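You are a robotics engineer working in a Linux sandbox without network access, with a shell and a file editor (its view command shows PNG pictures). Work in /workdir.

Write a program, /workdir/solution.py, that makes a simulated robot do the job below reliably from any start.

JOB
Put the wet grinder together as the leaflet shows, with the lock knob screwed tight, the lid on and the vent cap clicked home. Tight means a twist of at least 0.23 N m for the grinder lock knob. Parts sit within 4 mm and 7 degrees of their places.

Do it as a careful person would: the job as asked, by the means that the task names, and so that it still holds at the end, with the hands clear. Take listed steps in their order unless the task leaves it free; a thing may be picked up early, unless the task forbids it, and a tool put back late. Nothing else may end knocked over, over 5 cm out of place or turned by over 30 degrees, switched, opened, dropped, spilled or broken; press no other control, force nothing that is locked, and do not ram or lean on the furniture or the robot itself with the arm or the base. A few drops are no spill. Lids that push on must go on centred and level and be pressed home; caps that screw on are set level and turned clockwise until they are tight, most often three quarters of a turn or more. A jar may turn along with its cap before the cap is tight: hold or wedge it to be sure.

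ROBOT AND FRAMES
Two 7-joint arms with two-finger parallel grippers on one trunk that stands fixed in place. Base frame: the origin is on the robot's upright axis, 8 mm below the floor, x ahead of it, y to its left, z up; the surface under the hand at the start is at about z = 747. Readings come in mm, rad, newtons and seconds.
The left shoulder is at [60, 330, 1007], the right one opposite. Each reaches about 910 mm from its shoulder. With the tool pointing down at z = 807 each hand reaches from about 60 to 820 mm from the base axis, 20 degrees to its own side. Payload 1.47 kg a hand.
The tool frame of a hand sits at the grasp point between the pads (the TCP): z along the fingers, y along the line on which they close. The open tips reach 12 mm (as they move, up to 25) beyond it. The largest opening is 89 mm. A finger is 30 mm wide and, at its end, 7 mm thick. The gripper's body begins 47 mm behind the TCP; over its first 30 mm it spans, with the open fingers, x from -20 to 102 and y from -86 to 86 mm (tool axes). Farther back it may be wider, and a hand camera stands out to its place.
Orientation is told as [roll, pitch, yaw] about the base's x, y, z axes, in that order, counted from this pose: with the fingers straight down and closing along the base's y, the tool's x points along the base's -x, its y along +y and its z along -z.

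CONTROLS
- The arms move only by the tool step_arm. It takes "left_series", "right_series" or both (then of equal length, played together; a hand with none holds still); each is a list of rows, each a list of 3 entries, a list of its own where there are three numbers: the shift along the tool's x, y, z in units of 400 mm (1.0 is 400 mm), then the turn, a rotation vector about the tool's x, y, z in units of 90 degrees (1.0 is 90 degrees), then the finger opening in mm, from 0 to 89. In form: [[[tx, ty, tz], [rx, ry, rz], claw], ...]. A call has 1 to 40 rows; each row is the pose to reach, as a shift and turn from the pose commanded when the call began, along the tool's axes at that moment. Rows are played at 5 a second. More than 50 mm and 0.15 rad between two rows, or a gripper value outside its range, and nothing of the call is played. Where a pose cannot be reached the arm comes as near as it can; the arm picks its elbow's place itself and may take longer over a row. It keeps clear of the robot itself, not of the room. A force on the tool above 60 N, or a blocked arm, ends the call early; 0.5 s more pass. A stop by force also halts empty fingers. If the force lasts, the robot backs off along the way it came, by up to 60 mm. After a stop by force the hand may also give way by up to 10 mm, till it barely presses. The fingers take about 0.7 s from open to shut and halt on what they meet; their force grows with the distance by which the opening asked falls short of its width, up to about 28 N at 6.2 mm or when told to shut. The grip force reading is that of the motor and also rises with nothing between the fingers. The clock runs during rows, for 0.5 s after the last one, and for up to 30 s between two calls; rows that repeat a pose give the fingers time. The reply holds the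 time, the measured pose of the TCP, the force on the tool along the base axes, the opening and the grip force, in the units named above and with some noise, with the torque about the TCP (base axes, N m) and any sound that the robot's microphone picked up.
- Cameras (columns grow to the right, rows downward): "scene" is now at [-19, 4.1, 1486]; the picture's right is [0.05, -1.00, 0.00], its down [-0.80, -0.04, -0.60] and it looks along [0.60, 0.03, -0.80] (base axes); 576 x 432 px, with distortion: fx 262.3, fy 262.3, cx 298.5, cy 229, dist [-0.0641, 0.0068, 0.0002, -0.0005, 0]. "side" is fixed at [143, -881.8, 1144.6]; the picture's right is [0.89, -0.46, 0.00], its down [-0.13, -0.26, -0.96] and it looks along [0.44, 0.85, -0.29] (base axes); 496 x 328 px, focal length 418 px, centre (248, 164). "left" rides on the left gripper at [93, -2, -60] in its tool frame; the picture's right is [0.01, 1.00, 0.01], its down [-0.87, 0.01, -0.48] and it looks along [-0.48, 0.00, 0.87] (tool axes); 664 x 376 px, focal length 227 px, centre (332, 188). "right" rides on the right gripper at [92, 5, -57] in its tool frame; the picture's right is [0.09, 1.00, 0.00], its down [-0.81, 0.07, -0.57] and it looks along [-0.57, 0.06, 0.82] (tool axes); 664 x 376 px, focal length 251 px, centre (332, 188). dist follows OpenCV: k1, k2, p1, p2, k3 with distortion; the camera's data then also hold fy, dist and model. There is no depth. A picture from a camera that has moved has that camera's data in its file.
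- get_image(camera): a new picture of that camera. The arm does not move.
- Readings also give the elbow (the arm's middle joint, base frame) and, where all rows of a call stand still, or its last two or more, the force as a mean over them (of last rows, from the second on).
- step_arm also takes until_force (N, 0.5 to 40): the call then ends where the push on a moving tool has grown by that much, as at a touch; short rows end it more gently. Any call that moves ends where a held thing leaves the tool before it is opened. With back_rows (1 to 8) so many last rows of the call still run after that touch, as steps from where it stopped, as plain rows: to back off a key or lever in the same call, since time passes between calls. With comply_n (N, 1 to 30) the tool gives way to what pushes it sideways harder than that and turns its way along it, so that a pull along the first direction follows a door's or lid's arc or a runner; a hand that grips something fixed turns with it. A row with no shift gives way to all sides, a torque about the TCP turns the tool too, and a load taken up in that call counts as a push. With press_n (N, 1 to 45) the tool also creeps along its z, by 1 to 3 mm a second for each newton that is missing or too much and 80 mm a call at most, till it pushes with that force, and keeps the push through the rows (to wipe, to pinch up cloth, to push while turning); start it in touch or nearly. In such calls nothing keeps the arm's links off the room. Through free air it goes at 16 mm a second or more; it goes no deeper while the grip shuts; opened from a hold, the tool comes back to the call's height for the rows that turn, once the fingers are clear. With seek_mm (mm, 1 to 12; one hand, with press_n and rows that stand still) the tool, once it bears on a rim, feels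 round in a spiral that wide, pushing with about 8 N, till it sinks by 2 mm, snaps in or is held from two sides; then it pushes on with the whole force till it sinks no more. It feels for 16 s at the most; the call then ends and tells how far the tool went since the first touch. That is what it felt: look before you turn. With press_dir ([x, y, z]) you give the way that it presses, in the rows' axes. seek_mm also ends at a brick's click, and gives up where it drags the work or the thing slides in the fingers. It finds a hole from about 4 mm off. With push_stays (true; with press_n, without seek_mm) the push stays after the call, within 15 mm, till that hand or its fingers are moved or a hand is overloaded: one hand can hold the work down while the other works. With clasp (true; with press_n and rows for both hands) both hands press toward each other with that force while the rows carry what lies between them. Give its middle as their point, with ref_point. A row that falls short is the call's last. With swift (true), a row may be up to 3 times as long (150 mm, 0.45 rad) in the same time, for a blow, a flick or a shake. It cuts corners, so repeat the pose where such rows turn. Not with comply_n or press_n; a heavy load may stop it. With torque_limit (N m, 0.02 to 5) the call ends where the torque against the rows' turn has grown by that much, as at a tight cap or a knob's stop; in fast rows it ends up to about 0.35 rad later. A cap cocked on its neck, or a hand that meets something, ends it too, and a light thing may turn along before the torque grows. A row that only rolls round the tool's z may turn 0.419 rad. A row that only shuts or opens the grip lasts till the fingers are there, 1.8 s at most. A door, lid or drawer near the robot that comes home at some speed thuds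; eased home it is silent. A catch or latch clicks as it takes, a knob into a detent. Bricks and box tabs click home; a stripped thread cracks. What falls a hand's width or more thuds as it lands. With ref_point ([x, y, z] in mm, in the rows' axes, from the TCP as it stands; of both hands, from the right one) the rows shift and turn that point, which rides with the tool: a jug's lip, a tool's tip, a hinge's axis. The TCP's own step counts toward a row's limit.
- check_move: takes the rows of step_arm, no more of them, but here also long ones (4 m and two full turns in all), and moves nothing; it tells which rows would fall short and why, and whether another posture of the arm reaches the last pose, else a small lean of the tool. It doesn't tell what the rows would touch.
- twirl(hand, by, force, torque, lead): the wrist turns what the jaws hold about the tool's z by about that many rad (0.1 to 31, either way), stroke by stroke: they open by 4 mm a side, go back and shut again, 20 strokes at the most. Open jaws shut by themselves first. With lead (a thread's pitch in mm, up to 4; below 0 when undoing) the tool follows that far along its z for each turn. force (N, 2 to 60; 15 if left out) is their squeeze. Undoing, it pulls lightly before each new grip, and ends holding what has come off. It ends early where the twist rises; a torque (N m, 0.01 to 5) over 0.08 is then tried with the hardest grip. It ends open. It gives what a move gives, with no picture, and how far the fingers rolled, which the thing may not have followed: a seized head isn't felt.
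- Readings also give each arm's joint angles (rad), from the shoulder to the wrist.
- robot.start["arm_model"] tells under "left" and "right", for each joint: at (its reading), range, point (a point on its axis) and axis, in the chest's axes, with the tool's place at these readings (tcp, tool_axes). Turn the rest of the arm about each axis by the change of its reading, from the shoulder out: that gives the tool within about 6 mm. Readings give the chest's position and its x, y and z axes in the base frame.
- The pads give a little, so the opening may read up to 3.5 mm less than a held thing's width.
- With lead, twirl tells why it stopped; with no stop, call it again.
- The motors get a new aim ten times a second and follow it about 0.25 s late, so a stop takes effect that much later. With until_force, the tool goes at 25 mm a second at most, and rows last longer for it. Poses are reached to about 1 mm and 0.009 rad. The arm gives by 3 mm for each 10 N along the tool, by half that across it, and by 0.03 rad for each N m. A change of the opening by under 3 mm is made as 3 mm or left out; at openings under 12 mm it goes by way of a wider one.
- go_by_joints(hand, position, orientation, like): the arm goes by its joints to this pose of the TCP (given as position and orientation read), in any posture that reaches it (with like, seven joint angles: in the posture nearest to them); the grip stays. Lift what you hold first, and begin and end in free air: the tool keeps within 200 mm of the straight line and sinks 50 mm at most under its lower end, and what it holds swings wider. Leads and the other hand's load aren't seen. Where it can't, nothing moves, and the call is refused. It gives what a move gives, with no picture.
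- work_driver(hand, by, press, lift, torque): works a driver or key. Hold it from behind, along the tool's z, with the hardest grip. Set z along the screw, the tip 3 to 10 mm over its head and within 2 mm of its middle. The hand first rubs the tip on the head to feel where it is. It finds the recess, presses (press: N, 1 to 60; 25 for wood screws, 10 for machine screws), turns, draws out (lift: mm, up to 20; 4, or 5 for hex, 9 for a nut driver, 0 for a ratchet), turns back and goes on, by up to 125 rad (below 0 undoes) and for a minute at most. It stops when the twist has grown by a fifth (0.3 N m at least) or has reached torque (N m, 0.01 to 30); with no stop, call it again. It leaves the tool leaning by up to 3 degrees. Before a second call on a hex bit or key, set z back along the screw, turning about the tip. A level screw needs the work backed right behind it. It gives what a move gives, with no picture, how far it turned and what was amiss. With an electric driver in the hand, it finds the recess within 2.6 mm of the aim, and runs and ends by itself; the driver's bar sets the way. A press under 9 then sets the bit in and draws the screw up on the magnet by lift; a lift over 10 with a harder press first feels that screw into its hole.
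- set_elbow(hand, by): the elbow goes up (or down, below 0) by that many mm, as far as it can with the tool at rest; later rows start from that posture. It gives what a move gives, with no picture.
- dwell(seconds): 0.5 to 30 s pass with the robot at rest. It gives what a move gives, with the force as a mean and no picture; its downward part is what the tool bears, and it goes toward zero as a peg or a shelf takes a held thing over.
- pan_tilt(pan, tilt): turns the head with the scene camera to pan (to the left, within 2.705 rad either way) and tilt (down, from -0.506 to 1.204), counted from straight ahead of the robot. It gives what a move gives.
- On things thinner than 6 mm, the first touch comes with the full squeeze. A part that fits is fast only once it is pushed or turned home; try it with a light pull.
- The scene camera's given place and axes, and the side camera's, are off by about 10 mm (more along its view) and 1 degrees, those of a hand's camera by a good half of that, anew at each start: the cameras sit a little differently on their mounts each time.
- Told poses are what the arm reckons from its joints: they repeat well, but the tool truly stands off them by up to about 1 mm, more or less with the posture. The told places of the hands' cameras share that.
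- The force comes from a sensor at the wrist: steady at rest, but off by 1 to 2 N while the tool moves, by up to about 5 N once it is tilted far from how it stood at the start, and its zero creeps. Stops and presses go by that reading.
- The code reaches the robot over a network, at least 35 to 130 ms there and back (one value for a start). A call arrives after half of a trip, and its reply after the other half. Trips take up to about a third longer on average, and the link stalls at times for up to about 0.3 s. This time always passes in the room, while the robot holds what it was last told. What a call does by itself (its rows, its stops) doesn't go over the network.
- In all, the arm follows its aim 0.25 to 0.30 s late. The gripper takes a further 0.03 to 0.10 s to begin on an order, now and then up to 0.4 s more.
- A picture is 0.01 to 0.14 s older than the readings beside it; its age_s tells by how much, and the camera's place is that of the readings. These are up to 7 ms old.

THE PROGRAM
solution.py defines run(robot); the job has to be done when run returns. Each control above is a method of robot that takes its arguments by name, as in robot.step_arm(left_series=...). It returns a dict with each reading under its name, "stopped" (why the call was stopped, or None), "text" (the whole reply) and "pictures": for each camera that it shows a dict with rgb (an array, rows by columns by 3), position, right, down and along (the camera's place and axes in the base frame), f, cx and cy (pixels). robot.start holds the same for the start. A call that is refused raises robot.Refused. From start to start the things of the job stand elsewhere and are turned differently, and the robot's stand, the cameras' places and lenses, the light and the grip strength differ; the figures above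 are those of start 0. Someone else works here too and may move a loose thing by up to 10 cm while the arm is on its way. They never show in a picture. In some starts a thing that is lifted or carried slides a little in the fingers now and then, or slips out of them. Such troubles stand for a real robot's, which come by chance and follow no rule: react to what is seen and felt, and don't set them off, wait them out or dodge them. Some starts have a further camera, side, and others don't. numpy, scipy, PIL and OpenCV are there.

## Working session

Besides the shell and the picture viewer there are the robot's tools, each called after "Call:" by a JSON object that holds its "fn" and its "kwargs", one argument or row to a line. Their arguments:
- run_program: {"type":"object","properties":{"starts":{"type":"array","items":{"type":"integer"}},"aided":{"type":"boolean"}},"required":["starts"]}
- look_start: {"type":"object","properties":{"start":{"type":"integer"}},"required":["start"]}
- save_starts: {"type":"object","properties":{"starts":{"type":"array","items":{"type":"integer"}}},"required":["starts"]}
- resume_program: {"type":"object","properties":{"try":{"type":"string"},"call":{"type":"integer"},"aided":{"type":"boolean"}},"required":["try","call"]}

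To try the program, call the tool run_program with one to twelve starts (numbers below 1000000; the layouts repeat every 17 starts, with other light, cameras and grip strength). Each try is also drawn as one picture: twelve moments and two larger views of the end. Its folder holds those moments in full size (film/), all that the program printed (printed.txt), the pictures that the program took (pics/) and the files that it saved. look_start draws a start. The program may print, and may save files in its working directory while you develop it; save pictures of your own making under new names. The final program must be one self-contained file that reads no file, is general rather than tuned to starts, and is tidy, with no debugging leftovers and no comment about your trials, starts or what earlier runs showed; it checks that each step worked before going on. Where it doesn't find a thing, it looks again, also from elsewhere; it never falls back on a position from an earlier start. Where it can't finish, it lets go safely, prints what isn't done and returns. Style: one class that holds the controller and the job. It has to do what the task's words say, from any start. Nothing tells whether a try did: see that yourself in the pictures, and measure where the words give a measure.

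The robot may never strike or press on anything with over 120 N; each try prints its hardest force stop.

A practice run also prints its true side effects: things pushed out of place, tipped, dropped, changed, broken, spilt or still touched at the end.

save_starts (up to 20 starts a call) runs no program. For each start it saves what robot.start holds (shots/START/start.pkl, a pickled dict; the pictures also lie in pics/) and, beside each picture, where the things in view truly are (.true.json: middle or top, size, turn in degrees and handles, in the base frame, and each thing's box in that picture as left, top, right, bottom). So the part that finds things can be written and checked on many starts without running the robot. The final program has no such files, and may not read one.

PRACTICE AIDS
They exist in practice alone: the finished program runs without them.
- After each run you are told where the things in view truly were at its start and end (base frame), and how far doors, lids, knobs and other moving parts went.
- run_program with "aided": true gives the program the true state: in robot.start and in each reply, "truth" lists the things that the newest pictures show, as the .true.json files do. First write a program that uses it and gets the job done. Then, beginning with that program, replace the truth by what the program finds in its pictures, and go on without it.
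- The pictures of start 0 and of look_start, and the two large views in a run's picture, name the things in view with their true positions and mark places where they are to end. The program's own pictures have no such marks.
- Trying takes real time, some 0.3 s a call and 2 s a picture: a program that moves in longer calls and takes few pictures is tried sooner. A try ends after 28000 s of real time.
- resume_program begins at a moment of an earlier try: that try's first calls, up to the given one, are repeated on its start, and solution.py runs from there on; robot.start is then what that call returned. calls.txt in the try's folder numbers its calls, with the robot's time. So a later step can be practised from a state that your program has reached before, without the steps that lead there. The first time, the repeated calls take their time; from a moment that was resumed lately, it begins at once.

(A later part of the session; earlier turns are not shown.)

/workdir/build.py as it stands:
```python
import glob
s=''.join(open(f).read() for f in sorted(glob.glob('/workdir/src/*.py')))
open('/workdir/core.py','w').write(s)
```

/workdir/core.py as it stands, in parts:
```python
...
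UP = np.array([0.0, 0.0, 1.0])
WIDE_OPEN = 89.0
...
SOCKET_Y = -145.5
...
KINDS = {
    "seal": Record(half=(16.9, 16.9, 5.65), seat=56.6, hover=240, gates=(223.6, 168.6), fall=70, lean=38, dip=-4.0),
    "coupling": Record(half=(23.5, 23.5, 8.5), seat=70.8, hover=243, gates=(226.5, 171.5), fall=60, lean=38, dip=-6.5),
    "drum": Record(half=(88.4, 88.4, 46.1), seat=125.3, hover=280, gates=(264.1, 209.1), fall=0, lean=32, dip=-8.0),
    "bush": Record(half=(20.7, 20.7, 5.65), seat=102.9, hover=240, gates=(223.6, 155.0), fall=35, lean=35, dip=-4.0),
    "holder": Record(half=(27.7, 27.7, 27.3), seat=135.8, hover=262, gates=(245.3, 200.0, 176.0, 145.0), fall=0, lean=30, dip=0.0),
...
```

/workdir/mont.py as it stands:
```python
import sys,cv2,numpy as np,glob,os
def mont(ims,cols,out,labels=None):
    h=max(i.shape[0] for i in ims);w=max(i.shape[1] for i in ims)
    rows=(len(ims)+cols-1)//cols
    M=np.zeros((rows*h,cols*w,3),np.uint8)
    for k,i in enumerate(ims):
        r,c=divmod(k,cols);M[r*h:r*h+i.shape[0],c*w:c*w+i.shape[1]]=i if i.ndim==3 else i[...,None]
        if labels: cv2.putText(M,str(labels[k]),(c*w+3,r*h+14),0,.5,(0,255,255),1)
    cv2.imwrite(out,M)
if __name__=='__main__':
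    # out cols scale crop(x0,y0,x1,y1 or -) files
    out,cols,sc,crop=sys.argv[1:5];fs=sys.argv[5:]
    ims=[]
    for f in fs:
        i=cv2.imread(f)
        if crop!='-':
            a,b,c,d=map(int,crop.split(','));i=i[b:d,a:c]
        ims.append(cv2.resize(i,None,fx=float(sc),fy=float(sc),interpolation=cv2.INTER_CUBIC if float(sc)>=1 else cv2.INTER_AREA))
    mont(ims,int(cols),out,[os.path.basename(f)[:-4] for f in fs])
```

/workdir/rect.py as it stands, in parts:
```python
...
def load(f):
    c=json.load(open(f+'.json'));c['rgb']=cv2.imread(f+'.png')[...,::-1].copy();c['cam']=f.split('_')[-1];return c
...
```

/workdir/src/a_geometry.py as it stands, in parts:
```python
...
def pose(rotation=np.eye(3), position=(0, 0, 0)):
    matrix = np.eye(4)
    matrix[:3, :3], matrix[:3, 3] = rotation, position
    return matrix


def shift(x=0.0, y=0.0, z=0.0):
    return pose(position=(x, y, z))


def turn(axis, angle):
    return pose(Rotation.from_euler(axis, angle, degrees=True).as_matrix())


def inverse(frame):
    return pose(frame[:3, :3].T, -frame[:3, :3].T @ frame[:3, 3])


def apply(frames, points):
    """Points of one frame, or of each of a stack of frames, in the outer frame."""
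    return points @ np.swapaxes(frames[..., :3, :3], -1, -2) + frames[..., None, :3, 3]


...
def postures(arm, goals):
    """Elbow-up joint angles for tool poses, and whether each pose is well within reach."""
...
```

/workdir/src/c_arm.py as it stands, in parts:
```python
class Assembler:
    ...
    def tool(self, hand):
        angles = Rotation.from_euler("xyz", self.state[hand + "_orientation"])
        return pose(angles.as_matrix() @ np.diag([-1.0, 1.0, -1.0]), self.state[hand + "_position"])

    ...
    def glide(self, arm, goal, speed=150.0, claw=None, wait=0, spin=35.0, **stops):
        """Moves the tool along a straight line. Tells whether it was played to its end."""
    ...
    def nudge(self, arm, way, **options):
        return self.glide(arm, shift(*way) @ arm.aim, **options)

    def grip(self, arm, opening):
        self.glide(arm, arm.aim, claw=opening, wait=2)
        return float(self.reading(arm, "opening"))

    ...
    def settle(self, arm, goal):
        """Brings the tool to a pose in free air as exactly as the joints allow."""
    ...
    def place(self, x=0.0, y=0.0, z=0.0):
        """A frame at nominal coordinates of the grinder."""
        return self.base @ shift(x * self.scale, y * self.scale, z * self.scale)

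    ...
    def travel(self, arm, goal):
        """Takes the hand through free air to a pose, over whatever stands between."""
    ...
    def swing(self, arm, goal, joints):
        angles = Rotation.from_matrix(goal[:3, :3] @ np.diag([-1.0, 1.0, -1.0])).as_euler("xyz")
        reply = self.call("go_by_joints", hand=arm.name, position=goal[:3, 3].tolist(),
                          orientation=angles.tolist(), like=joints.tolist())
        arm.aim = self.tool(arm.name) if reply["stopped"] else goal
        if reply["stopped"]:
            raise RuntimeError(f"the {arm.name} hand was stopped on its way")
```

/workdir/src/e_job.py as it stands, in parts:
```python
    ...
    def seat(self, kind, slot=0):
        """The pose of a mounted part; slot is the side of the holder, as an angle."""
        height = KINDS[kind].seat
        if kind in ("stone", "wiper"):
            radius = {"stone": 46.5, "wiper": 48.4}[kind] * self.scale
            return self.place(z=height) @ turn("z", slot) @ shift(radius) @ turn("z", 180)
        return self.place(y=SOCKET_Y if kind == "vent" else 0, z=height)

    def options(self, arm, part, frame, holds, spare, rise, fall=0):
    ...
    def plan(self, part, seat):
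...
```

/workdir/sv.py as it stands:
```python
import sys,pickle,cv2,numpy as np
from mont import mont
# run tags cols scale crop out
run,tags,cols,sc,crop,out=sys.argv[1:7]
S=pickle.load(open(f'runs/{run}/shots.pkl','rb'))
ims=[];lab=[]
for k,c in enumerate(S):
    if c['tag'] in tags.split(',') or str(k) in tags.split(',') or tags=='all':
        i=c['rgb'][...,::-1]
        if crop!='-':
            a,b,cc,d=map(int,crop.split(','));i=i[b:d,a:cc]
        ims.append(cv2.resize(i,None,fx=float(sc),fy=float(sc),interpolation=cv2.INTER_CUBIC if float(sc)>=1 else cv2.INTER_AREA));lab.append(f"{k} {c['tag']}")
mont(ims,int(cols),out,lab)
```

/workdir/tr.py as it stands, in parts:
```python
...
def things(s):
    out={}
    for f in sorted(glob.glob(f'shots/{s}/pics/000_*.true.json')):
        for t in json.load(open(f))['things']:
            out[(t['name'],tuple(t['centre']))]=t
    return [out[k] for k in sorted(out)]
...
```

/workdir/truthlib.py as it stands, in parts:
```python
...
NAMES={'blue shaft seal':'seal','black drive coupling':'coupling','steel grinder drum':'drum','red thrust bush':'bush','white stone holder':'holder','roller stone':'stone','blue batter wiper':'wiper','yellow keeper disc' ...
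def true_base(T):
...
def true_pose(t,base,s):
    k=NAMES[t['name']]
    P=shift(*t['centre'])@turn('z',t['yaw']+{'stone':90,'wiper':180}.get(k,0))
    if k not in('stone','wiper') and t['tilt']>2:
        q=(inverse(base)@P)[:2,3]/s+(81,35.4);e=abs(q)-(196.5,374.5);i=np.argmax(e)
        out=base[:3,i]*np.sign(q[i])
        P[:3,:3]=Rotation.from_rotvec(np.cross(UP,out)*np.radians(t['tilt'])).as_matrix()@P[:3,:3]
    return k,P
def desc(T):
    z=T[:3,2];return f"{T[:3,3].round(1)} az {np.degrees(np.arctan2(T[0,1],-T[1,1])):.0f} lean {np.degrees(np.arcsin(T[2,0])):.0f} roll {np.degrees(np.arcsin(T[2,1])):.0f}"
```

View /workdir/start0/pics/000_scene.png

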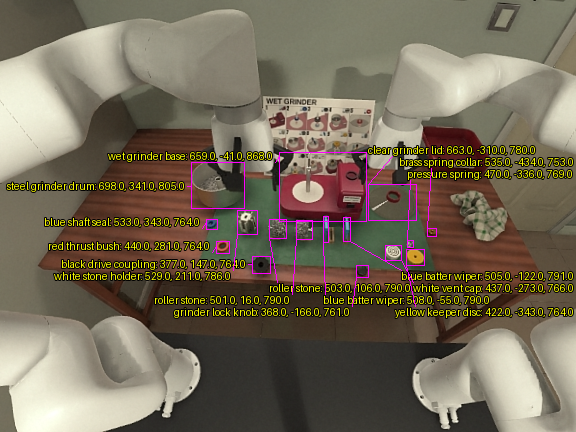

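```bash
cd /workdir; ls runs/003_start0/pics/*.png | head -40; ls v | head -80; python3 sv.py 004_start0 0,7,14,27,31,35 2 1 - v/a.png
```

```text
runs/003_start0/pics/000_left.png
runs/003_start0/pics/000_right.png
runs/003_start0/pics/000_scene.png
runs/003_start0/pics/000_side.png
runs/003_start0/pics/003_right.png
runs/003_start0/pics/006_right.png
runs/003_start0/pics/008_right.png
runs/003_start0/pics/010_right.png
runs/003_start0/pics/013_right.png
runs/003_start0/pics/015_right.png
runs/003_start0/pics/017_right.png
runs/003_start0/pics/019_right.png
runs/003_start0/pics/022_right.png
runs/003_start0/pics/024_right.png
runs/003_start0/pics/026_right.png
runs/003_start0/pics/029_right.png
runs/003_start0/pics/031_right.png
runs/003_start0/pics/033_right.png
runs/003_start0/pics/037_right.png
runs/003_start0/pics/040_right.png
runs/003_start0/pics/044_right.png
runs/003_start0/pics/046_right.png
runs/003_start0/pics/052_left.png
runs/003_start0/pics/054_left.png
runs/003_start0/pics/058_left.png
runs/003_start0/pics/060_left.png
runs/003_start0/pics/068_right.png
runs/003_start0/pics/070_right.png
a.png
b.png
c.png
```

View /workdir/v/a.png

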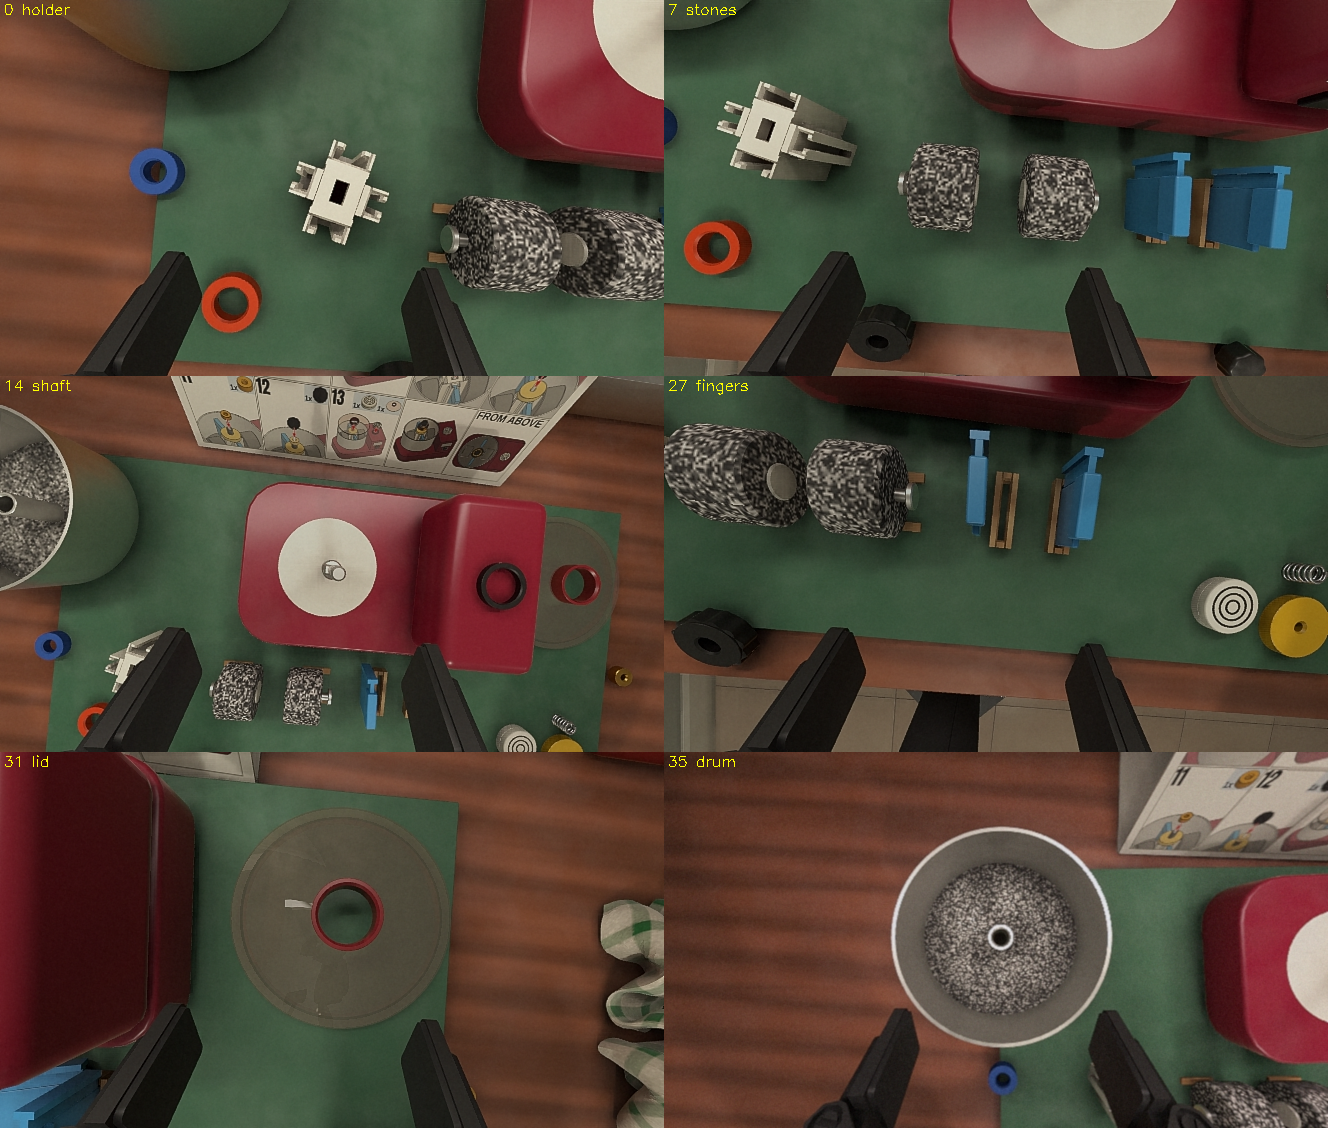

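```bash
cd /workdir; python3 - <<'E'
s=open('src/e_job.py').read()
s=s.replace('''        return self.place(y=SOCKET_Y if kind == "vent" else 0, z=height)
''','''        return self.place(y=SOCKET_Y if kind == "vent" else 0, z=height) @ turn("z", 90)
''')
s+='''
    # Handling

    def pick(self, part, plan):
        arm, width = plan.arm, plan.hold.width
        self.travel(arm, shift(z=60) @ plan.take.tool)
        self.glide(arm, arm.aim, claw=min(width + 14, WIDE_OPEN))
        self.note(arm, part, "above")
        self.settle(arm, shift(z=25) @ plan.take.tool)
        self.glide(arm, shift(z=4) @ plan.take.tool, speed=25, until_force=3)
        if not self.glide(arm, plan.take.tool, speed=10, until_force=3):
            self.nudge(arm, UP)
        opening = self.grip(arm, max(width - 9, 0))
        self.note(arm, part, "gripped")
        if abs(opening - width + 1.5) > 5:
            raise RuntimeError(f"the {part.kind} is not in the hand")
        arm.held, arm.hold = part, inverse(plan.hold.tool)
        self.nudge(arm, 12 * UP, speed=30)
        self.nudge(arm, 50 * UP, speed=100)
        self.note(arm, part, "lifted")

    def lower(self, arm, goal, gates, force=3.0):
        """Lowers the tool to the height of a pose, slowly near the gates. Tells how far it stayed above."""
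        floor, blocked = goal[2, 3], 0
        while arm.aim[2, 3] > floor + 0.2 and blocked < 4:
            height = arm.aim[2, 3]
            near = [gate - 4 for gate in gates if gate - 3.5 < height <= gate + 3.5]
            end = max([floor] + (near or [gate + 3 for gate in gates if gate + 3.5 < height]))
            target = pose(goal[:3, :3], (*arm.aim[:2, 3], end))
            if not self.glide(arm, target, speed=7 if near or blocked else 25, until_force=force):
                blocked = 1 if height - arm.aim[2, 3] > 1 else blocked + 1
            else:
                blocked = 0
        return arm.aim[2, 3] - floor

    def mount(self, part, seat, plan):
        arm, spec, s = plan.arm, KINDS[part.kind], self.scale
        final = plan.give.tool
        hover = shift(z=(spec.hover - spec.seat) * s) @ final
        self.travel(arm, hover)
        self.settle(arm, hover)
        self.note(arm, part, "hover")
        gates = [final[2, 3] + (gate - spec.seat) * s for gate in (*spec.gates, spec.seat)]
        short = plan.give.short or -8
        left = self.lower(arm, shift(z=short) @ final, gates)
        self.note(arm, part, f"lowered {left + short:.1f}")
        self.grip(arm, plan.hold.width + 7)
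        arm.held, part.pose = None, seat
        self.glide(arm, shift(z=20) @ arm.aim, speed=25, until_force=6)
        self.glide(arm, hover, speed=80)
        self.note(arm, part, "released")
'''
open('src/e_job.py','w').write(s)
E
python3 build.py
cat > dev.py <<'E'
import pickle,time
from truthlib import *
ORDER=[('seal',0),('coupling',0),('drum',0),('bush',0),('holder',0),('stone',90),('stone',-90),('wiper',0),('wiper',180),('keeper',0),('spring',0),('collar',0),('knob',0),('vent',0),('lid',0)]
class Logged(Assembler):
    def __init__(s,robot):
        super().__init__(robot); s.log=open('log.txt','w',buffering=1); s.n=0; s.shotfile=open('shots.pkl','wb'); s.truth={}; s.nshot=0
    def read_arm(s,h):
        if 'arm_model' not in s.state: s.state['arm_model']=pickle.load(open('/workdir/shots/0/start.pkl','rb'))['arm_model']
        return super().read_arm(h)
    def call(s,control,**a):
        r=super().call(control,**a); s.n+=1
        if control!='get_image':
            h=a.get('hand') or ('left' if 'left_series' in a else 'right')
            extra={k:v for k,v in r.items() if not k.startswith(('left_','right_','chest','head','text','truth','pictures','stopped','time')) and 'joints allow' not in k}
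            print(s.n,r.get('time_s'),control[:5],h[0],desc(s.tool(h)),'F',r[h+'_ft_force'],r[h+'_torque'],'o',r[h+'_opening'],r[h+'_gripper_force'],{k:v for k,v in a.items() if k in('until_force','press_n','torque_limit','seek_mm')} or '',(r['stopped'] or '')[:90],extra or '',file=s.log)
        return r
    def snap(s,h,tag):
        r=s.call('get_image',camera=h); c=dict(r['pictures'][h]); c['tag']=tag; c['cam']=h
        c['state']={k:v for k,v in s.state.items() if k not in('pictures','text','truth','arm_model')}; c['truth']=r.get('truth')
        pickle.dump(c,s.shotfile); s.shotfile.flush(); s.nshot+=1
        return r.get('truth') or []
    def note(s,arm,part,tag):
        T=s.snap(arm.name,part.kind+' '+tag); out=[]
        for t in T:
            if NAMES.get(t['name'])==part.kind: out.append((t['centre'],(apply(inverse(s.base),np.array([t['centre']],float))[0]/s.scale).round(1).tolist(),t['yaw'],t['tilt']))
        print('##',s.n,'shot',s.nshot-1,part.kind,tag,out,file=s.log)
    def setup(s,start):
        import os,tr
        d=os.getcwd();os.chdir('/workdir');T=tr.things(start);os.chdir(d)
        s.base,s.scale=true_base(T)
        if start==0: s.base,s.scale=shift(660.1,5.85,759)@turn('z',-1),1.0
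        for t in T:
            if t['name'] in NAMES:
                k,P=true_pose(t,s.base,s.scale);s.parts.append(Record(kind=k,pose=P,done=False))
    def job(s,first=0,last=99,skip=()):
        for i,(k,slot) in enumerate(ORDER[:last]):
            seat=s.seat(k,slot)
            p=max([p for p in s.parts if p.kind==k and not p.done],key=lambda p:p.pose[:3,0]@seat[:3,0]+p.pose[1,3]/100)
            if i in skip: continue
            if i>=first:
                b=s.plan(p,seat)
                print('==',s.n,k,slot,b.arm.name,round(b.cost,1),desc(b.take.tool),'->',desc(b.give.tool),'short',round(b.give.short),file=s.log)
                s.pick(p,b); s.mount(p,seat,b)
            p.pose=seat;p.done=True
E
cat > solution.py <<'E'
import sys; sys.path.insert(0,'/workdir')
from dev import *
def run(robot):
    A=Logged(robot);A.setup(0)
    for arm in A.arms.values(): A.swing(arm,arm.rest,postures(arm,arm.rest)[0][0])
    A.job(0,5)
E
python3 - <<'E'
s=open('/workdir/sv.py').read()
s=s.replace("S=pickle.load(open(f'runs/{run}/shots.pkl','rb'))","from sl import shots\nS=shots(run)")
s=s.replace("if c['tag'] in tags.split(',') or","if any(t in c['tag'] for t in tags.split(',') if not t.isdigit()) or")
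open('/workdir/sv.py','w').write(s)
open('/workdir/sl.py','w').write('''import pickle,glob
def shots(run):
    f=open(sorted(glob.glob(f'/workdir/runs/{run}*/shots.pkl'))[0],'rb');S=[]
    while True:
        try: c=pickle.load(f)
        except (EOFError,pickle.UnpicklingError): return S
        S+=c if isinstance(c,list) else [c]
''')
E
```

```text
(no output)
```

Call:
{"fn": "run_program", "kwargs": {
  "starts": [0],
  "aided": true
}}

```text
start 0: the program ran to its end; ended at 216 s after 162 calls; force stops 0; side effects: none; picture: runs/009_start0/film.png
truly, at the start (base frame, mm): blue shaft seal middle [533.0, 343.0, 764.0], turned 130.0 degrees; black drive coupling middle [377.0, 147.0, 764.0], turned -71.0 degrees; steel grinder drum middle [698.0, 341.0, 805.0], turned 119.0 degrees; red thrust bush middle [440.0, 281.0, 764.0], turned 101.0 degrees; white stone holder middle [529.0, 211.0, 786.0], turned 165.0 degrees; roller stone middle [503.0, 106.0, 790.0], turned -1.0 degrees; blue batter wiper middle [508.0, -55.0, 790.0], turned -178.0 degrees; roller stone middle [501.0, 16.0, 790.0], turned 179.0 degrees; blue batter wiper middle [505.0, -122.0, 791.0], turned 179.0 degrees; yellow keeper disc middle [422.0, -343.0, 764.0], turned -62.0 degrees; pressure spring middle [470.0, -336.0, 769.0], turned -67.0 degrees; brass spring collar middle [535.0, -434.0, 753.0], turned -107.0 degrees; clear grinder lid middle [663.0, -310.0, 780.0], turned 108.0 degrees; grinder lock knob middle [368.0, -166.0, 761.0], turned -19.0 degrees; white vent cap middle [437.0, -273.0, 766.0], turned 66.0 degrees; wet grinder base middle [659.0, -41.0, 868.0], turned -91.0 degrees
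truly, at the end (base frame, mm): blue shaft seal middle [660.0, 6.0, 816.0], turned 165.0 degrees; black drive coupling middle [659.0, 6.0, 830.0], turned 124.0 degrees; steel grinder drum middle [659.0, 7.0, 884.0], turned 28.0 degrees; red thrust bush middle [659.0, 8.0, 863.0], turned 165.0 degrees; white stone holder middle [660.0, 4.0, 932.0], turned 89.0 degrees; roller stone middle [503.0, 106.0, 789.0], turned -1.0 degrees; blue batter wiper middle [508.0, -55.0, 790.0], turned -178.0 degrees; roller stone middle [501.0, 16.0, 789.0], turned 179.0 degrees; blue batter wiper middle [505.0, -122.0, 791.0], turned 179.0 degrees; yellow keeper disc middle [422.0, -343.0, 764.0], turned -62.0 degrees; pressure spring middle [470.0, -336.0, 769.0], turned -67.0 degrees; brass spring collar middle [535.0, -434.0, 753.0], turned -107.0 degrees; clear grinder lid middle [663.0, -310.0, 780.0], turned 108.0 degrees; grinder lock knob middle [368.0, -166.0, 761.0], turned -19.0 degrees; white vent cap middle [437.0, -273.0, 766.0], turned 66.0 degrees; wet grinder base middle [659.0, -41.0, 868.0], turned -91.0 degrees
```

```bash
cd /workdir; cut -c1-210 runs/009_start0/log.txt | sed 's/stopped in row/SIR/; s/until_force/uf/' | awk 'NR<45 || /^##|^==/ || NR>135'
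```

```text
1 3.5 go_by l [ 369.6  440.  1080. ] az 15 lean 25 roll -0 F [0.0, 0.0, 0.2] [0.0, 0.01, 0.0] o 88.9 0.0   
2 6.9 go_by r [ 370.3 -439.7 1079.8] az -15 lean 25 roll 0 F [0.3, -0.1, 0.2] [0.01, 0.06, -0.01] o 88.9 0.0   
== 2 seal 0 right 2.5 [528.5 339.2 788.5] az 40 lean 38 roll 0 -> [658.5   0.1 840.1] az 74 lean 38 roll 0 short 45
3 10.8 go_by r [ 450.   -40.7 1048.7] az 15 lean 30 roll 0 F [0.3, -0.1, 0.0] [0.01, 0.03, 0.0] o 88.9 0.0   
4 13.1 go_by r [528.  338.9 848.4] az 40 lean 38 roll 0 F [0.0, -0.2, 0.0] [0.02, 0.01, 0.0] o 88.9 0.1   
5 15.1 step_ r [528.7 339.2 848. ] az 40 lean 38 roll 0 F [0.1, -0.1, -0.1] [0.0, 0.01, -0.01] o 47.5 0.1   
## 6 shot 0 seal above [([533.0, 343.0, 764.0], [-133.0, 334.9, 5.0], 130.0, 0)]
7 16.6 step_ r [527.9 339.5 814.3] az 40 lean 38 roll 0 F [0.2, -0.4, 0.1] [0.04, 0.04, 0.02] o 47.5 0.0   
8 17.5 step_ r [529.1 339.4 813.2] az 40 lean 38 roll 0 F [-0.2, -0.1, 0.1] [0.0, 0.0, -0.03] o 47.5 0.1   
9 18.5 step_ r [527.9 339.6 813.3] az 40 lean 38 roll 0 F [0.2, -0.2, 0.1] [0.02, 0.03, 0.0] o 47.5 0.0   
10 20.1 step_ r [528.2 339.4 792.2] az 40 lean 38 roll 0 F [0.3, -0.3, 0.1] [0.02, 0.05, 0.02] o 47.5 0.0 {'uf': 3}  
11 21.1 step_ r [528.5 339.2 788.9] az 40 lean 38 roll 0 F [0.1, -0.2, -0.2] [0.02, 0.02, 0.0] o 47.5 0.1 {'uf': 3}  
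12 23.0 step_ r [528.4 339.1 789. ] az 40 lean 38 roll 0 F [0.1, 0.0, 0.0] [0.0, 0.02, -0.01] o 30.8 17.8   
## 13 shot 1 seal gripped [([533.0, 344.0, 764.0], [-133.0, 335.9, 5.0], 130.0, 0)]
14 24.1 step_ r [527.9 339.3 800.7] az 40 lean 38 roll 0 F [0.3, -0.2, -0.1] [0.02, 0.04, 0.01] o 30.8 19.1   
15 25.4 step_ r [528.4 338.9 850.6] az 40 lean 38 roll 0 F [0.3, -0.2, -0.2] [0.03, 0.04, 0.01] o 30.8 18.6   
## 16 shot 2 seal lifted [([533.0, 344.0, 826.0], [-133.0, 335.9, 67.0], 130.0, 0)]
17 26.6 go_by r [528.7 339.1 927.8] az 40 lean 38 roll 0 F [0.1, 0.0, -0.7] [0.02, -0.01, -0.01] o 30.8 18.6   
18 29.4 go_by r [ 658.6   -0.  1049.8] az 74 lean 38 roll -0 F [0.0, 0.1, -0.3] [0.0, 0.0, -0.03] o 30.8 18.5   
19 30.3 go_by r [ 659.1    0.  1024.2] az 74 lean 38 roll 0 F [0.2, -0.2, 0.0] [0.01, 0.04, 0.01] o 30.8 18.8   
20 31.3 step_ r [ 659.1    0.1 1023.8] az 74 lean 38 roll -0 F [0.0, -0.1, -0.5] [0.05, 0.0, -0.01] o 30.8 18.4   
21 32.2 step_ r [ 657.9   -0.1 1024.3] az 74 lean 38 roll -0 F [0.2, -0.1, -0.3] [0.02, 0.03, 0.01] o 30.8 18.8   
22 33.2 step_ r [ 657.8    0.1 1022.7] az 74 lean 38 roll -0 F [0.0, -0.1, -0.5] [0.05, 0.0, -0.01] o 30.8 18.4   
## 23 shot 3 seal hover [([659.0, 8.0, 998.0], [-1.1, 2.1, 239.0], 164.0, 0)]
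24 34.5 step_ r [ 658.4    0.1 1009.4] az 74 lean 38 roll -0 F [0.1, -0.1, -0.3] [0.02, 0.01, 0.0] o 30.8 18.5 {'uf': 3.0}  
25 36.3 step_ r [ 658.4    0.2 1003. ] az 74 lean 38 roll -0 F [0.2, 0.0, -0.1] [-0.01, 0.03, 0.0] o 30.8 18.6 {'uf': 3.0}  
26 38.9 step_ r [658.7   0.2 955.2] az 74 lean 38 roll -0 F [0.1, 0.0, -0.1] [0.01, 0.02, 0.0] o 33.7 27.4 {'uf': 3.0}  
27 40.5 step_ r [658.5   0.  949.6] az 74 lean 38 roll 0 F [-0.3, -0.7, 1.7] [0.01, 0.02, 0.0] o 33.7 28.0 {'uf': 3.0}  
28 41.5 step_ r [658.6  -0.4 948.7] az 74 lean 38 roll -0 F [0.5, -0.2, 0.1] [0.04, 0.0, -0.01] o 33.7 28.2 {'uf': 3.0} SIR 2 (right hand): the force on the tool changed by as much as was as
29 42.2 step_ r [658.4  -0.6 948.6] az 74 lean 38 roll 0 F [-0.5, -2.3, 0.4] [-0.04, 0.04, 0.0] o 33.7 27.5 {'uf': 3.0}  
30 43.2 step_ r [658.6  -0.7 948.4] az 74 lean 38 roll 0 F [1.3, -0.2, -0.2] [-0.04, 0.02, 0.0] o 33.7 28.4 {'uf': 3.0} SIR 2 (right hand): the force on the tool changed by as much as was as
31 44.3 step_ r [658.6  -0.7 948.4] az 74 lean 38 roll 0 F [0.4, -0.3, 0.0] [-0.04, 0.0, -0.02] o 33.7 27.8 {'uf': 3.0} SIR 3 (right hand): the force on the tool changed by as much as was as
32 45.4 step_ r [658.6  -0.7 948.4] az 74 lean 38 roll 0 F [0.8, -0.3, 0.0] [-0.01, 0.03, 0.01] o 33.7 27.3 {'uf': 3.0} SIR 3 (right hand): the force on the tool changed by as much as was as
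33 46.5 step_ r [658.6  -0.7 948.4] az 74 lean 38 roll 0 F [0.7, -0.2, 0.2] [-0.03, 0.03, 0.01] o 33.7 27.8 {'uf': 3.0} SIR 3 (right hand): the force on the tool changed by as much as was as
## 34 shot 4 seal lowered 108.3 [([660.0, 7.0, 924.0], [-0.1, 1.1, 165.0], 164.0, 0)]
35 48.0 step_ r [658.7   0.3 948.5] az 74 lean 38 roll 0 F [0.1, 0.0, -0.1] [0.01, 0.02, 0.0] o 40.7 0.0   
36 49.6 step_ r [658.4   0.4 968. ] az 74 lean 38 roll 0 F [0.1, -0.1, -0.4] [0.04, 0.01, -0.01] o 40.7 0.1 {'uf': 6}  
37 51.0 step_ r [ 658.1    1.  1023.6] az 74 lean 38 roll -0 F [0.2, -0.2, -0.4] [0.05, 0.03, 0.0] o 40.7 0.0   
## 38 shot 5 seal released [([660.0, 7.0, 924.0], [-0.1, 1.1, 165.0], 164.0, 1)]
== 38 coupling 0 right 2.6 [374.8 145.9 785.8] az 170 lean 15 roll 4 -> [653.5   6.  850.7] az -1 lean 38 roll 0 short 36
39 53.2 go_by r [ 658.6   -0.  1048.8] az 74 lean 38 roll -0 F [0.0, 0.0, -0.4] [0.03, 0.0, -0.02] o 40.7 0.0   
40 55.3 go_by r [374.5 145.9 845.5] az 170 lean 15 roll 4 F [-0.1, 0.0, 0.0] [0.01, -0.01, 0.0] o 40.7 0.0   
41 56.3 step_ r [374.8 145.9 845.6] az 170 lean 15 roll 4 F [0.1, 0.2, -0.2] [-0.03, 0.02, 0.01] o 60.7 0.1   
## 42 shot 6 coupling above [([377.0, 147.0, 764.0], [-285.5, 136.2, 5.0], -71.0, 23)]
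## 47 shot 7 coupling gripped [([377.0, 148.0, 764.0], [-285.5, 137.2, 5.0], -71.0, 23)]
## 50 shot 8 coupling lifted [([377.0, 147.0, 826.0], [-285.5, 136.2, 67.0], -71.0, 23)]
## 54 shot 9 coupling hover [([659.0, 6.0, 1002.0], [-1.1, 0.1, 243.0], 120.0, 0)]
## 61 shot 10 coupling lowered 108.4 [([659.0, 6.0, 938.0], [-1.1, 0.1, 179.0], 120.0, 0)]
## 65 shot 11 coupling released [([659.0, 6.0, 938.0], [-1.1, 0.1, 179.0], 120.0, 0)]
== 65 drum 0 left 0.8 [691.4 334.6 826.1] az 44 lean 35 roll 0 -> [653.7  12.4 905.4] az -46 lean 35 roll 0 short 0
## 69 shot 12 drum above [([698.0, 341.0, 805.0], [32.0, 335.8, 46.0], 119.0, 0)]
## 74 shot 13 drum gripped [([698.0, 341.0, 805.0], [32.0, 335.8, 46.0], 119.0, 0)]
## 77 shot 14 drum lifted [([699.0, 341.0, 867.0], [33.0, 335.8, 108.0], 119.0, 0)]
## 81 shot 15 drum hover [([660.0, 5.0, 1035.0], [-0.1, -0.9, 276.0], 29.0, 2)]
## 97 shot 16 drum lowered 102.1 [([660.0, 5.0, 982.0], [-0.1, -0.9, 223.0], 29.0, 0)]
## 101 shot 17 drum released [([660.0, 7.0, 884.0], [-0.1, 1.1, 125.0], 28.0, 0)]
== 101 bush 0 right 2.6 [433.7 281.4 787.8] az -4 lean 40 roll 0 -> [656.9   0.5 885.7] az 59 lean 40 roll 0 short 21
## 106 shot 18 bush above [([440.0, 281.0, 764.0], [-224.9, 271.3, 5.0], 101.0, 0)]
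## 111 shot 19 bush gripped [([440.0, 281.0, 764.0], [-224.9, 271.3, 5.0], 101.0, 0)]
## 114 shot 20 bush lifted [([440.0, 281.0, 826.0], [-224.9, 271.3, 67.0], 101.0, 0)]
## 118 shot 21 bush hover [([659.0, 7.0, 1000.0], [-1.1, 1.1, 241.0], 164.0, 0)]
## 124 shot 22 bush lowered 21.0 [([660.0, 7.0, 883.0], [-0.1, 1.1, 124.0], 163.0, 0)]
## 128 shot 23 bush released [([659.0, 8.0, 863.0], [-1.1, 2.1, 104.0], 165.0, 0)]
== 128 holder 0 left 1.1 [520.9 213.2 812.3] az -15 lean 40 roll 0 -> [660.2  14.3 921.1] az -91 lean 40 roll 0 short 0
131 179.1 step_ l [521.4 213.6 871.6] az -15 lean 40 roll 0 F [0.2, -0.3, 0.1] [0.04, 0.02, 0.01] o 68.9 0.1   
## 132 shot 24 holder above [([529.0, 211.0, 786.0], [-134.7, 202.8, 27.0], 165.0, 0)]
133 180.6 step_ l [520.7 213.2 837.3] az -15 lean 40 roll 0 F [-0.2, 0.0, 0.1] [0.01, -0.02, 0.01] o 68.9 0.0   
134 182.2 step_ l [520.7 213.4 816.2] az -15 lean 40 roll 0 F [0.2, -0.2, 0.3] [0.04, 0.04, 0.01] o 68.9 0.2 {'uf': 3}  
135 183.2 step_ l [520.9 213.3 812.5] az -15 lean 40 roll 0 F [0.0, -0.2, 0.0] [0.03, -0.01, 0.02] o 68.9 0.1 {'uf': 3}  
136 184.6 step_ l [520.8 213.3 812.4] az -15 lean 40 roll 0 F [0.0, -0.1, 0.2] [0.02, 0.02, 0.01] o 55.2 25.5   
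## 137 shot 25 holder gripped [([529.0, 211.0, 786.0], [-134.7, 202.8, 27.0], 165.0, 0)]
138 185.7 step_ l [520.6 213.1 824.2] az -15 lean 40 roll 0 F [0.4, -0.2, -0.5] [0.03, 0.05, 0.01] o 55.2 24.8   
139 186.8 step_ l [520.7 213.6 874.4] az -15 lean 40 roll 0 F [0.1, -0.3, -0.9] [0.03, -0.02, 0.02] o 55.2 25.2   
## 140 shot 26 holder lifted [([530.0, 211.0, 848.0], [-133.7, 202.8, 89.0], 165.0, 0)]
141 188.7 go_by l [ 520.1  213.3 1109.9] az -15 lean 40 roll -0 F [0.3, 0.1, 0.0] [0.0, 0.08, -0.02] o 55.2 25.2   
142 191.4 go_by l [ 660.4   13.9 1047.2] az -91 lean 40 roll 0 F [0.4, -0.2, -0.4] [0.03, 0.05, -0.04] o 55.2 25.6   
143 192.4 step_ l [ 660.2   14.3 1047. ] az -91 lean 40 roll 0 F [0.1, 0.0, -0.5] [0.01, 0.02, -0.01] o 55.2 25.6   
## 144 shot 27 holder hover [([660.0, 5.0, 1020.0], [-0.1, -0.9, 261.0], 90.0, 0)]
145 193.7 step_ l [ 660.3   14.2 1033.3] az -91 lean 40 roll 0 F [0.2, -0.1, -0.1] [0.05, 0.02, -0.01] o 55.2 25.3 {'uf': 3.0}  
146 195.3 step_ l [ 660.8   14.2 1026.7] az -91 lean 40 roll 0 F [0.1, -0.1, -0.8] [-0.01, 0.0, -0.01] o 55.2 25.8 {'uf': 3.0}  
147 197.5 step_ l [659.9  14.7 988. ] az -91 lean 40 roll 0 F [0.2, -0.1, -0.6] [0.02, 0.02, -0.02] o 55.2 25.1 {'uf': 3.0}  
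148 199.2 step_ l [660.1  14.5 981. ] az -91 lean 40 roll 0 F [0.1, 0.1, -0.2] [0.03, 0.01, -0.01] o 55.2 25.3 {'uf': 3.0}  
149 200.6 step_ l [660.4  14.4 963.6] az -91 lean 40 roll 0 F [0.0, -0.1, -0.2] [0.04, 0.0, -0.01] o 55.2 25.6 {'uf': 3.0}  
150 202.5 step_ l [660.5  14.5 959.5] az -91 lean 40 roll 0 F [-0.1, -0.6, 0.5] [0.06, -0.02, 0.01] o 55.2 25.8 {'uf': 3.0} SIR 5 (left hand): the force on the tool changed by as much as was
151 203.9 step_ l [660.5  14.5 959.5] az -91 lean 40 roll 0 F [0.0, -0.5, 0.8] [0.07, 0.0, 0.0] o 55.2 25.1 {'uf': 3.0} SIR 2 (left hand): the force on the tool changed by as much as was ask
152 205.1 step_ l [660.4  14.7 959.5] az -91 lean 40 roll -0 F [0.0, -0.3, 0.3] [0.02, 0.06, -0.03] o 55.2 25.5 {'uf': 3.0} SIR 2 (left hand): the force on the tool changed by as much as was
153 206.1 step_ l [660.4  14.7 959.5] az -91 lean 40 roll -0 F [-0.3, 0.1, 2.9] [0.05, 0.11, -0.06] o 55.2 25.3 {'uf': 3.0}  
154 207.1 step_ l [660.4  14.8 959.5] az -91 lean 40 roll -0 F [0.1, -0.4, 0.7] [0.08, 0.07, -0.04] o 55.2 25.5 {'uf': 3.0} SIR 2 (left hand): the force on the tool changed by as much as was
155 208.3 step_ l [660.3  14.9 959.5] az -91 lean 40 roll 0 F [0.2, -0.1, 0.7] [0.02, 0.03, -0.02] o 55.2 25.8 {'uf': 3.0} SIR 2 (left hand): the force on the tool changed by as much as was 
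156 209.7 step_ l [660.4  14.4 959.5] az -91 lean 40 roll 0 F [0.9, -0.1, 0.6] [0.01, 0.07, -0.07] o 55.2 25.4 {'uf': 3.0} SIR 2 (left hand): the force on the tool changed by as much as was 
157 211.1 step_ l [660.5  14.8 959.5] az -91 lean 40 roll 0 F [0.3, -0.3, 0.4] [0.01, 0.05, -0.04] o 55.2 25.7 {'uf': 3.0} SIR 2 (left hand): the force on the tool changed by as much as was 
## 158 shot 28 holder lowered 38.4 [([660.0, 5.0, 933.0], [-0.1, -0.9, 174.0], 89.0, 0)]
159 212.6 step_ l [660.5  14.8 959.5] az -91 lean 40 roll 0 F [0.5, 0.0, -0.4] [-0.04, 0.05, -0.05] o 62.0 0.1   
160 213.9 step_ l [660.6  14.3 979.3] az -91 lean 40 roll 0 F [-0.2, -0.1, -0.5] [-0.03, -0.02, 0.01] o 62.0 0.1 {'uf': 6}  
161 215.5 step_ l [ 659.9   13.6 1046.7] az -91 lean 40 roll 0 F [0.0, 0.0, -0.4] [-0.02, 0.0, 0.0] o 62.0 0.1   
## 162 shot 29 holder released [([660.0, 4.0, 932.0], [-0.1, -1.9, 173.0], 89.0, 3)]
```

```bash
cd /workdir; python3 sv.py 009 hover,lowered 2 1 - v/a.png
```

```text
(no output)
```

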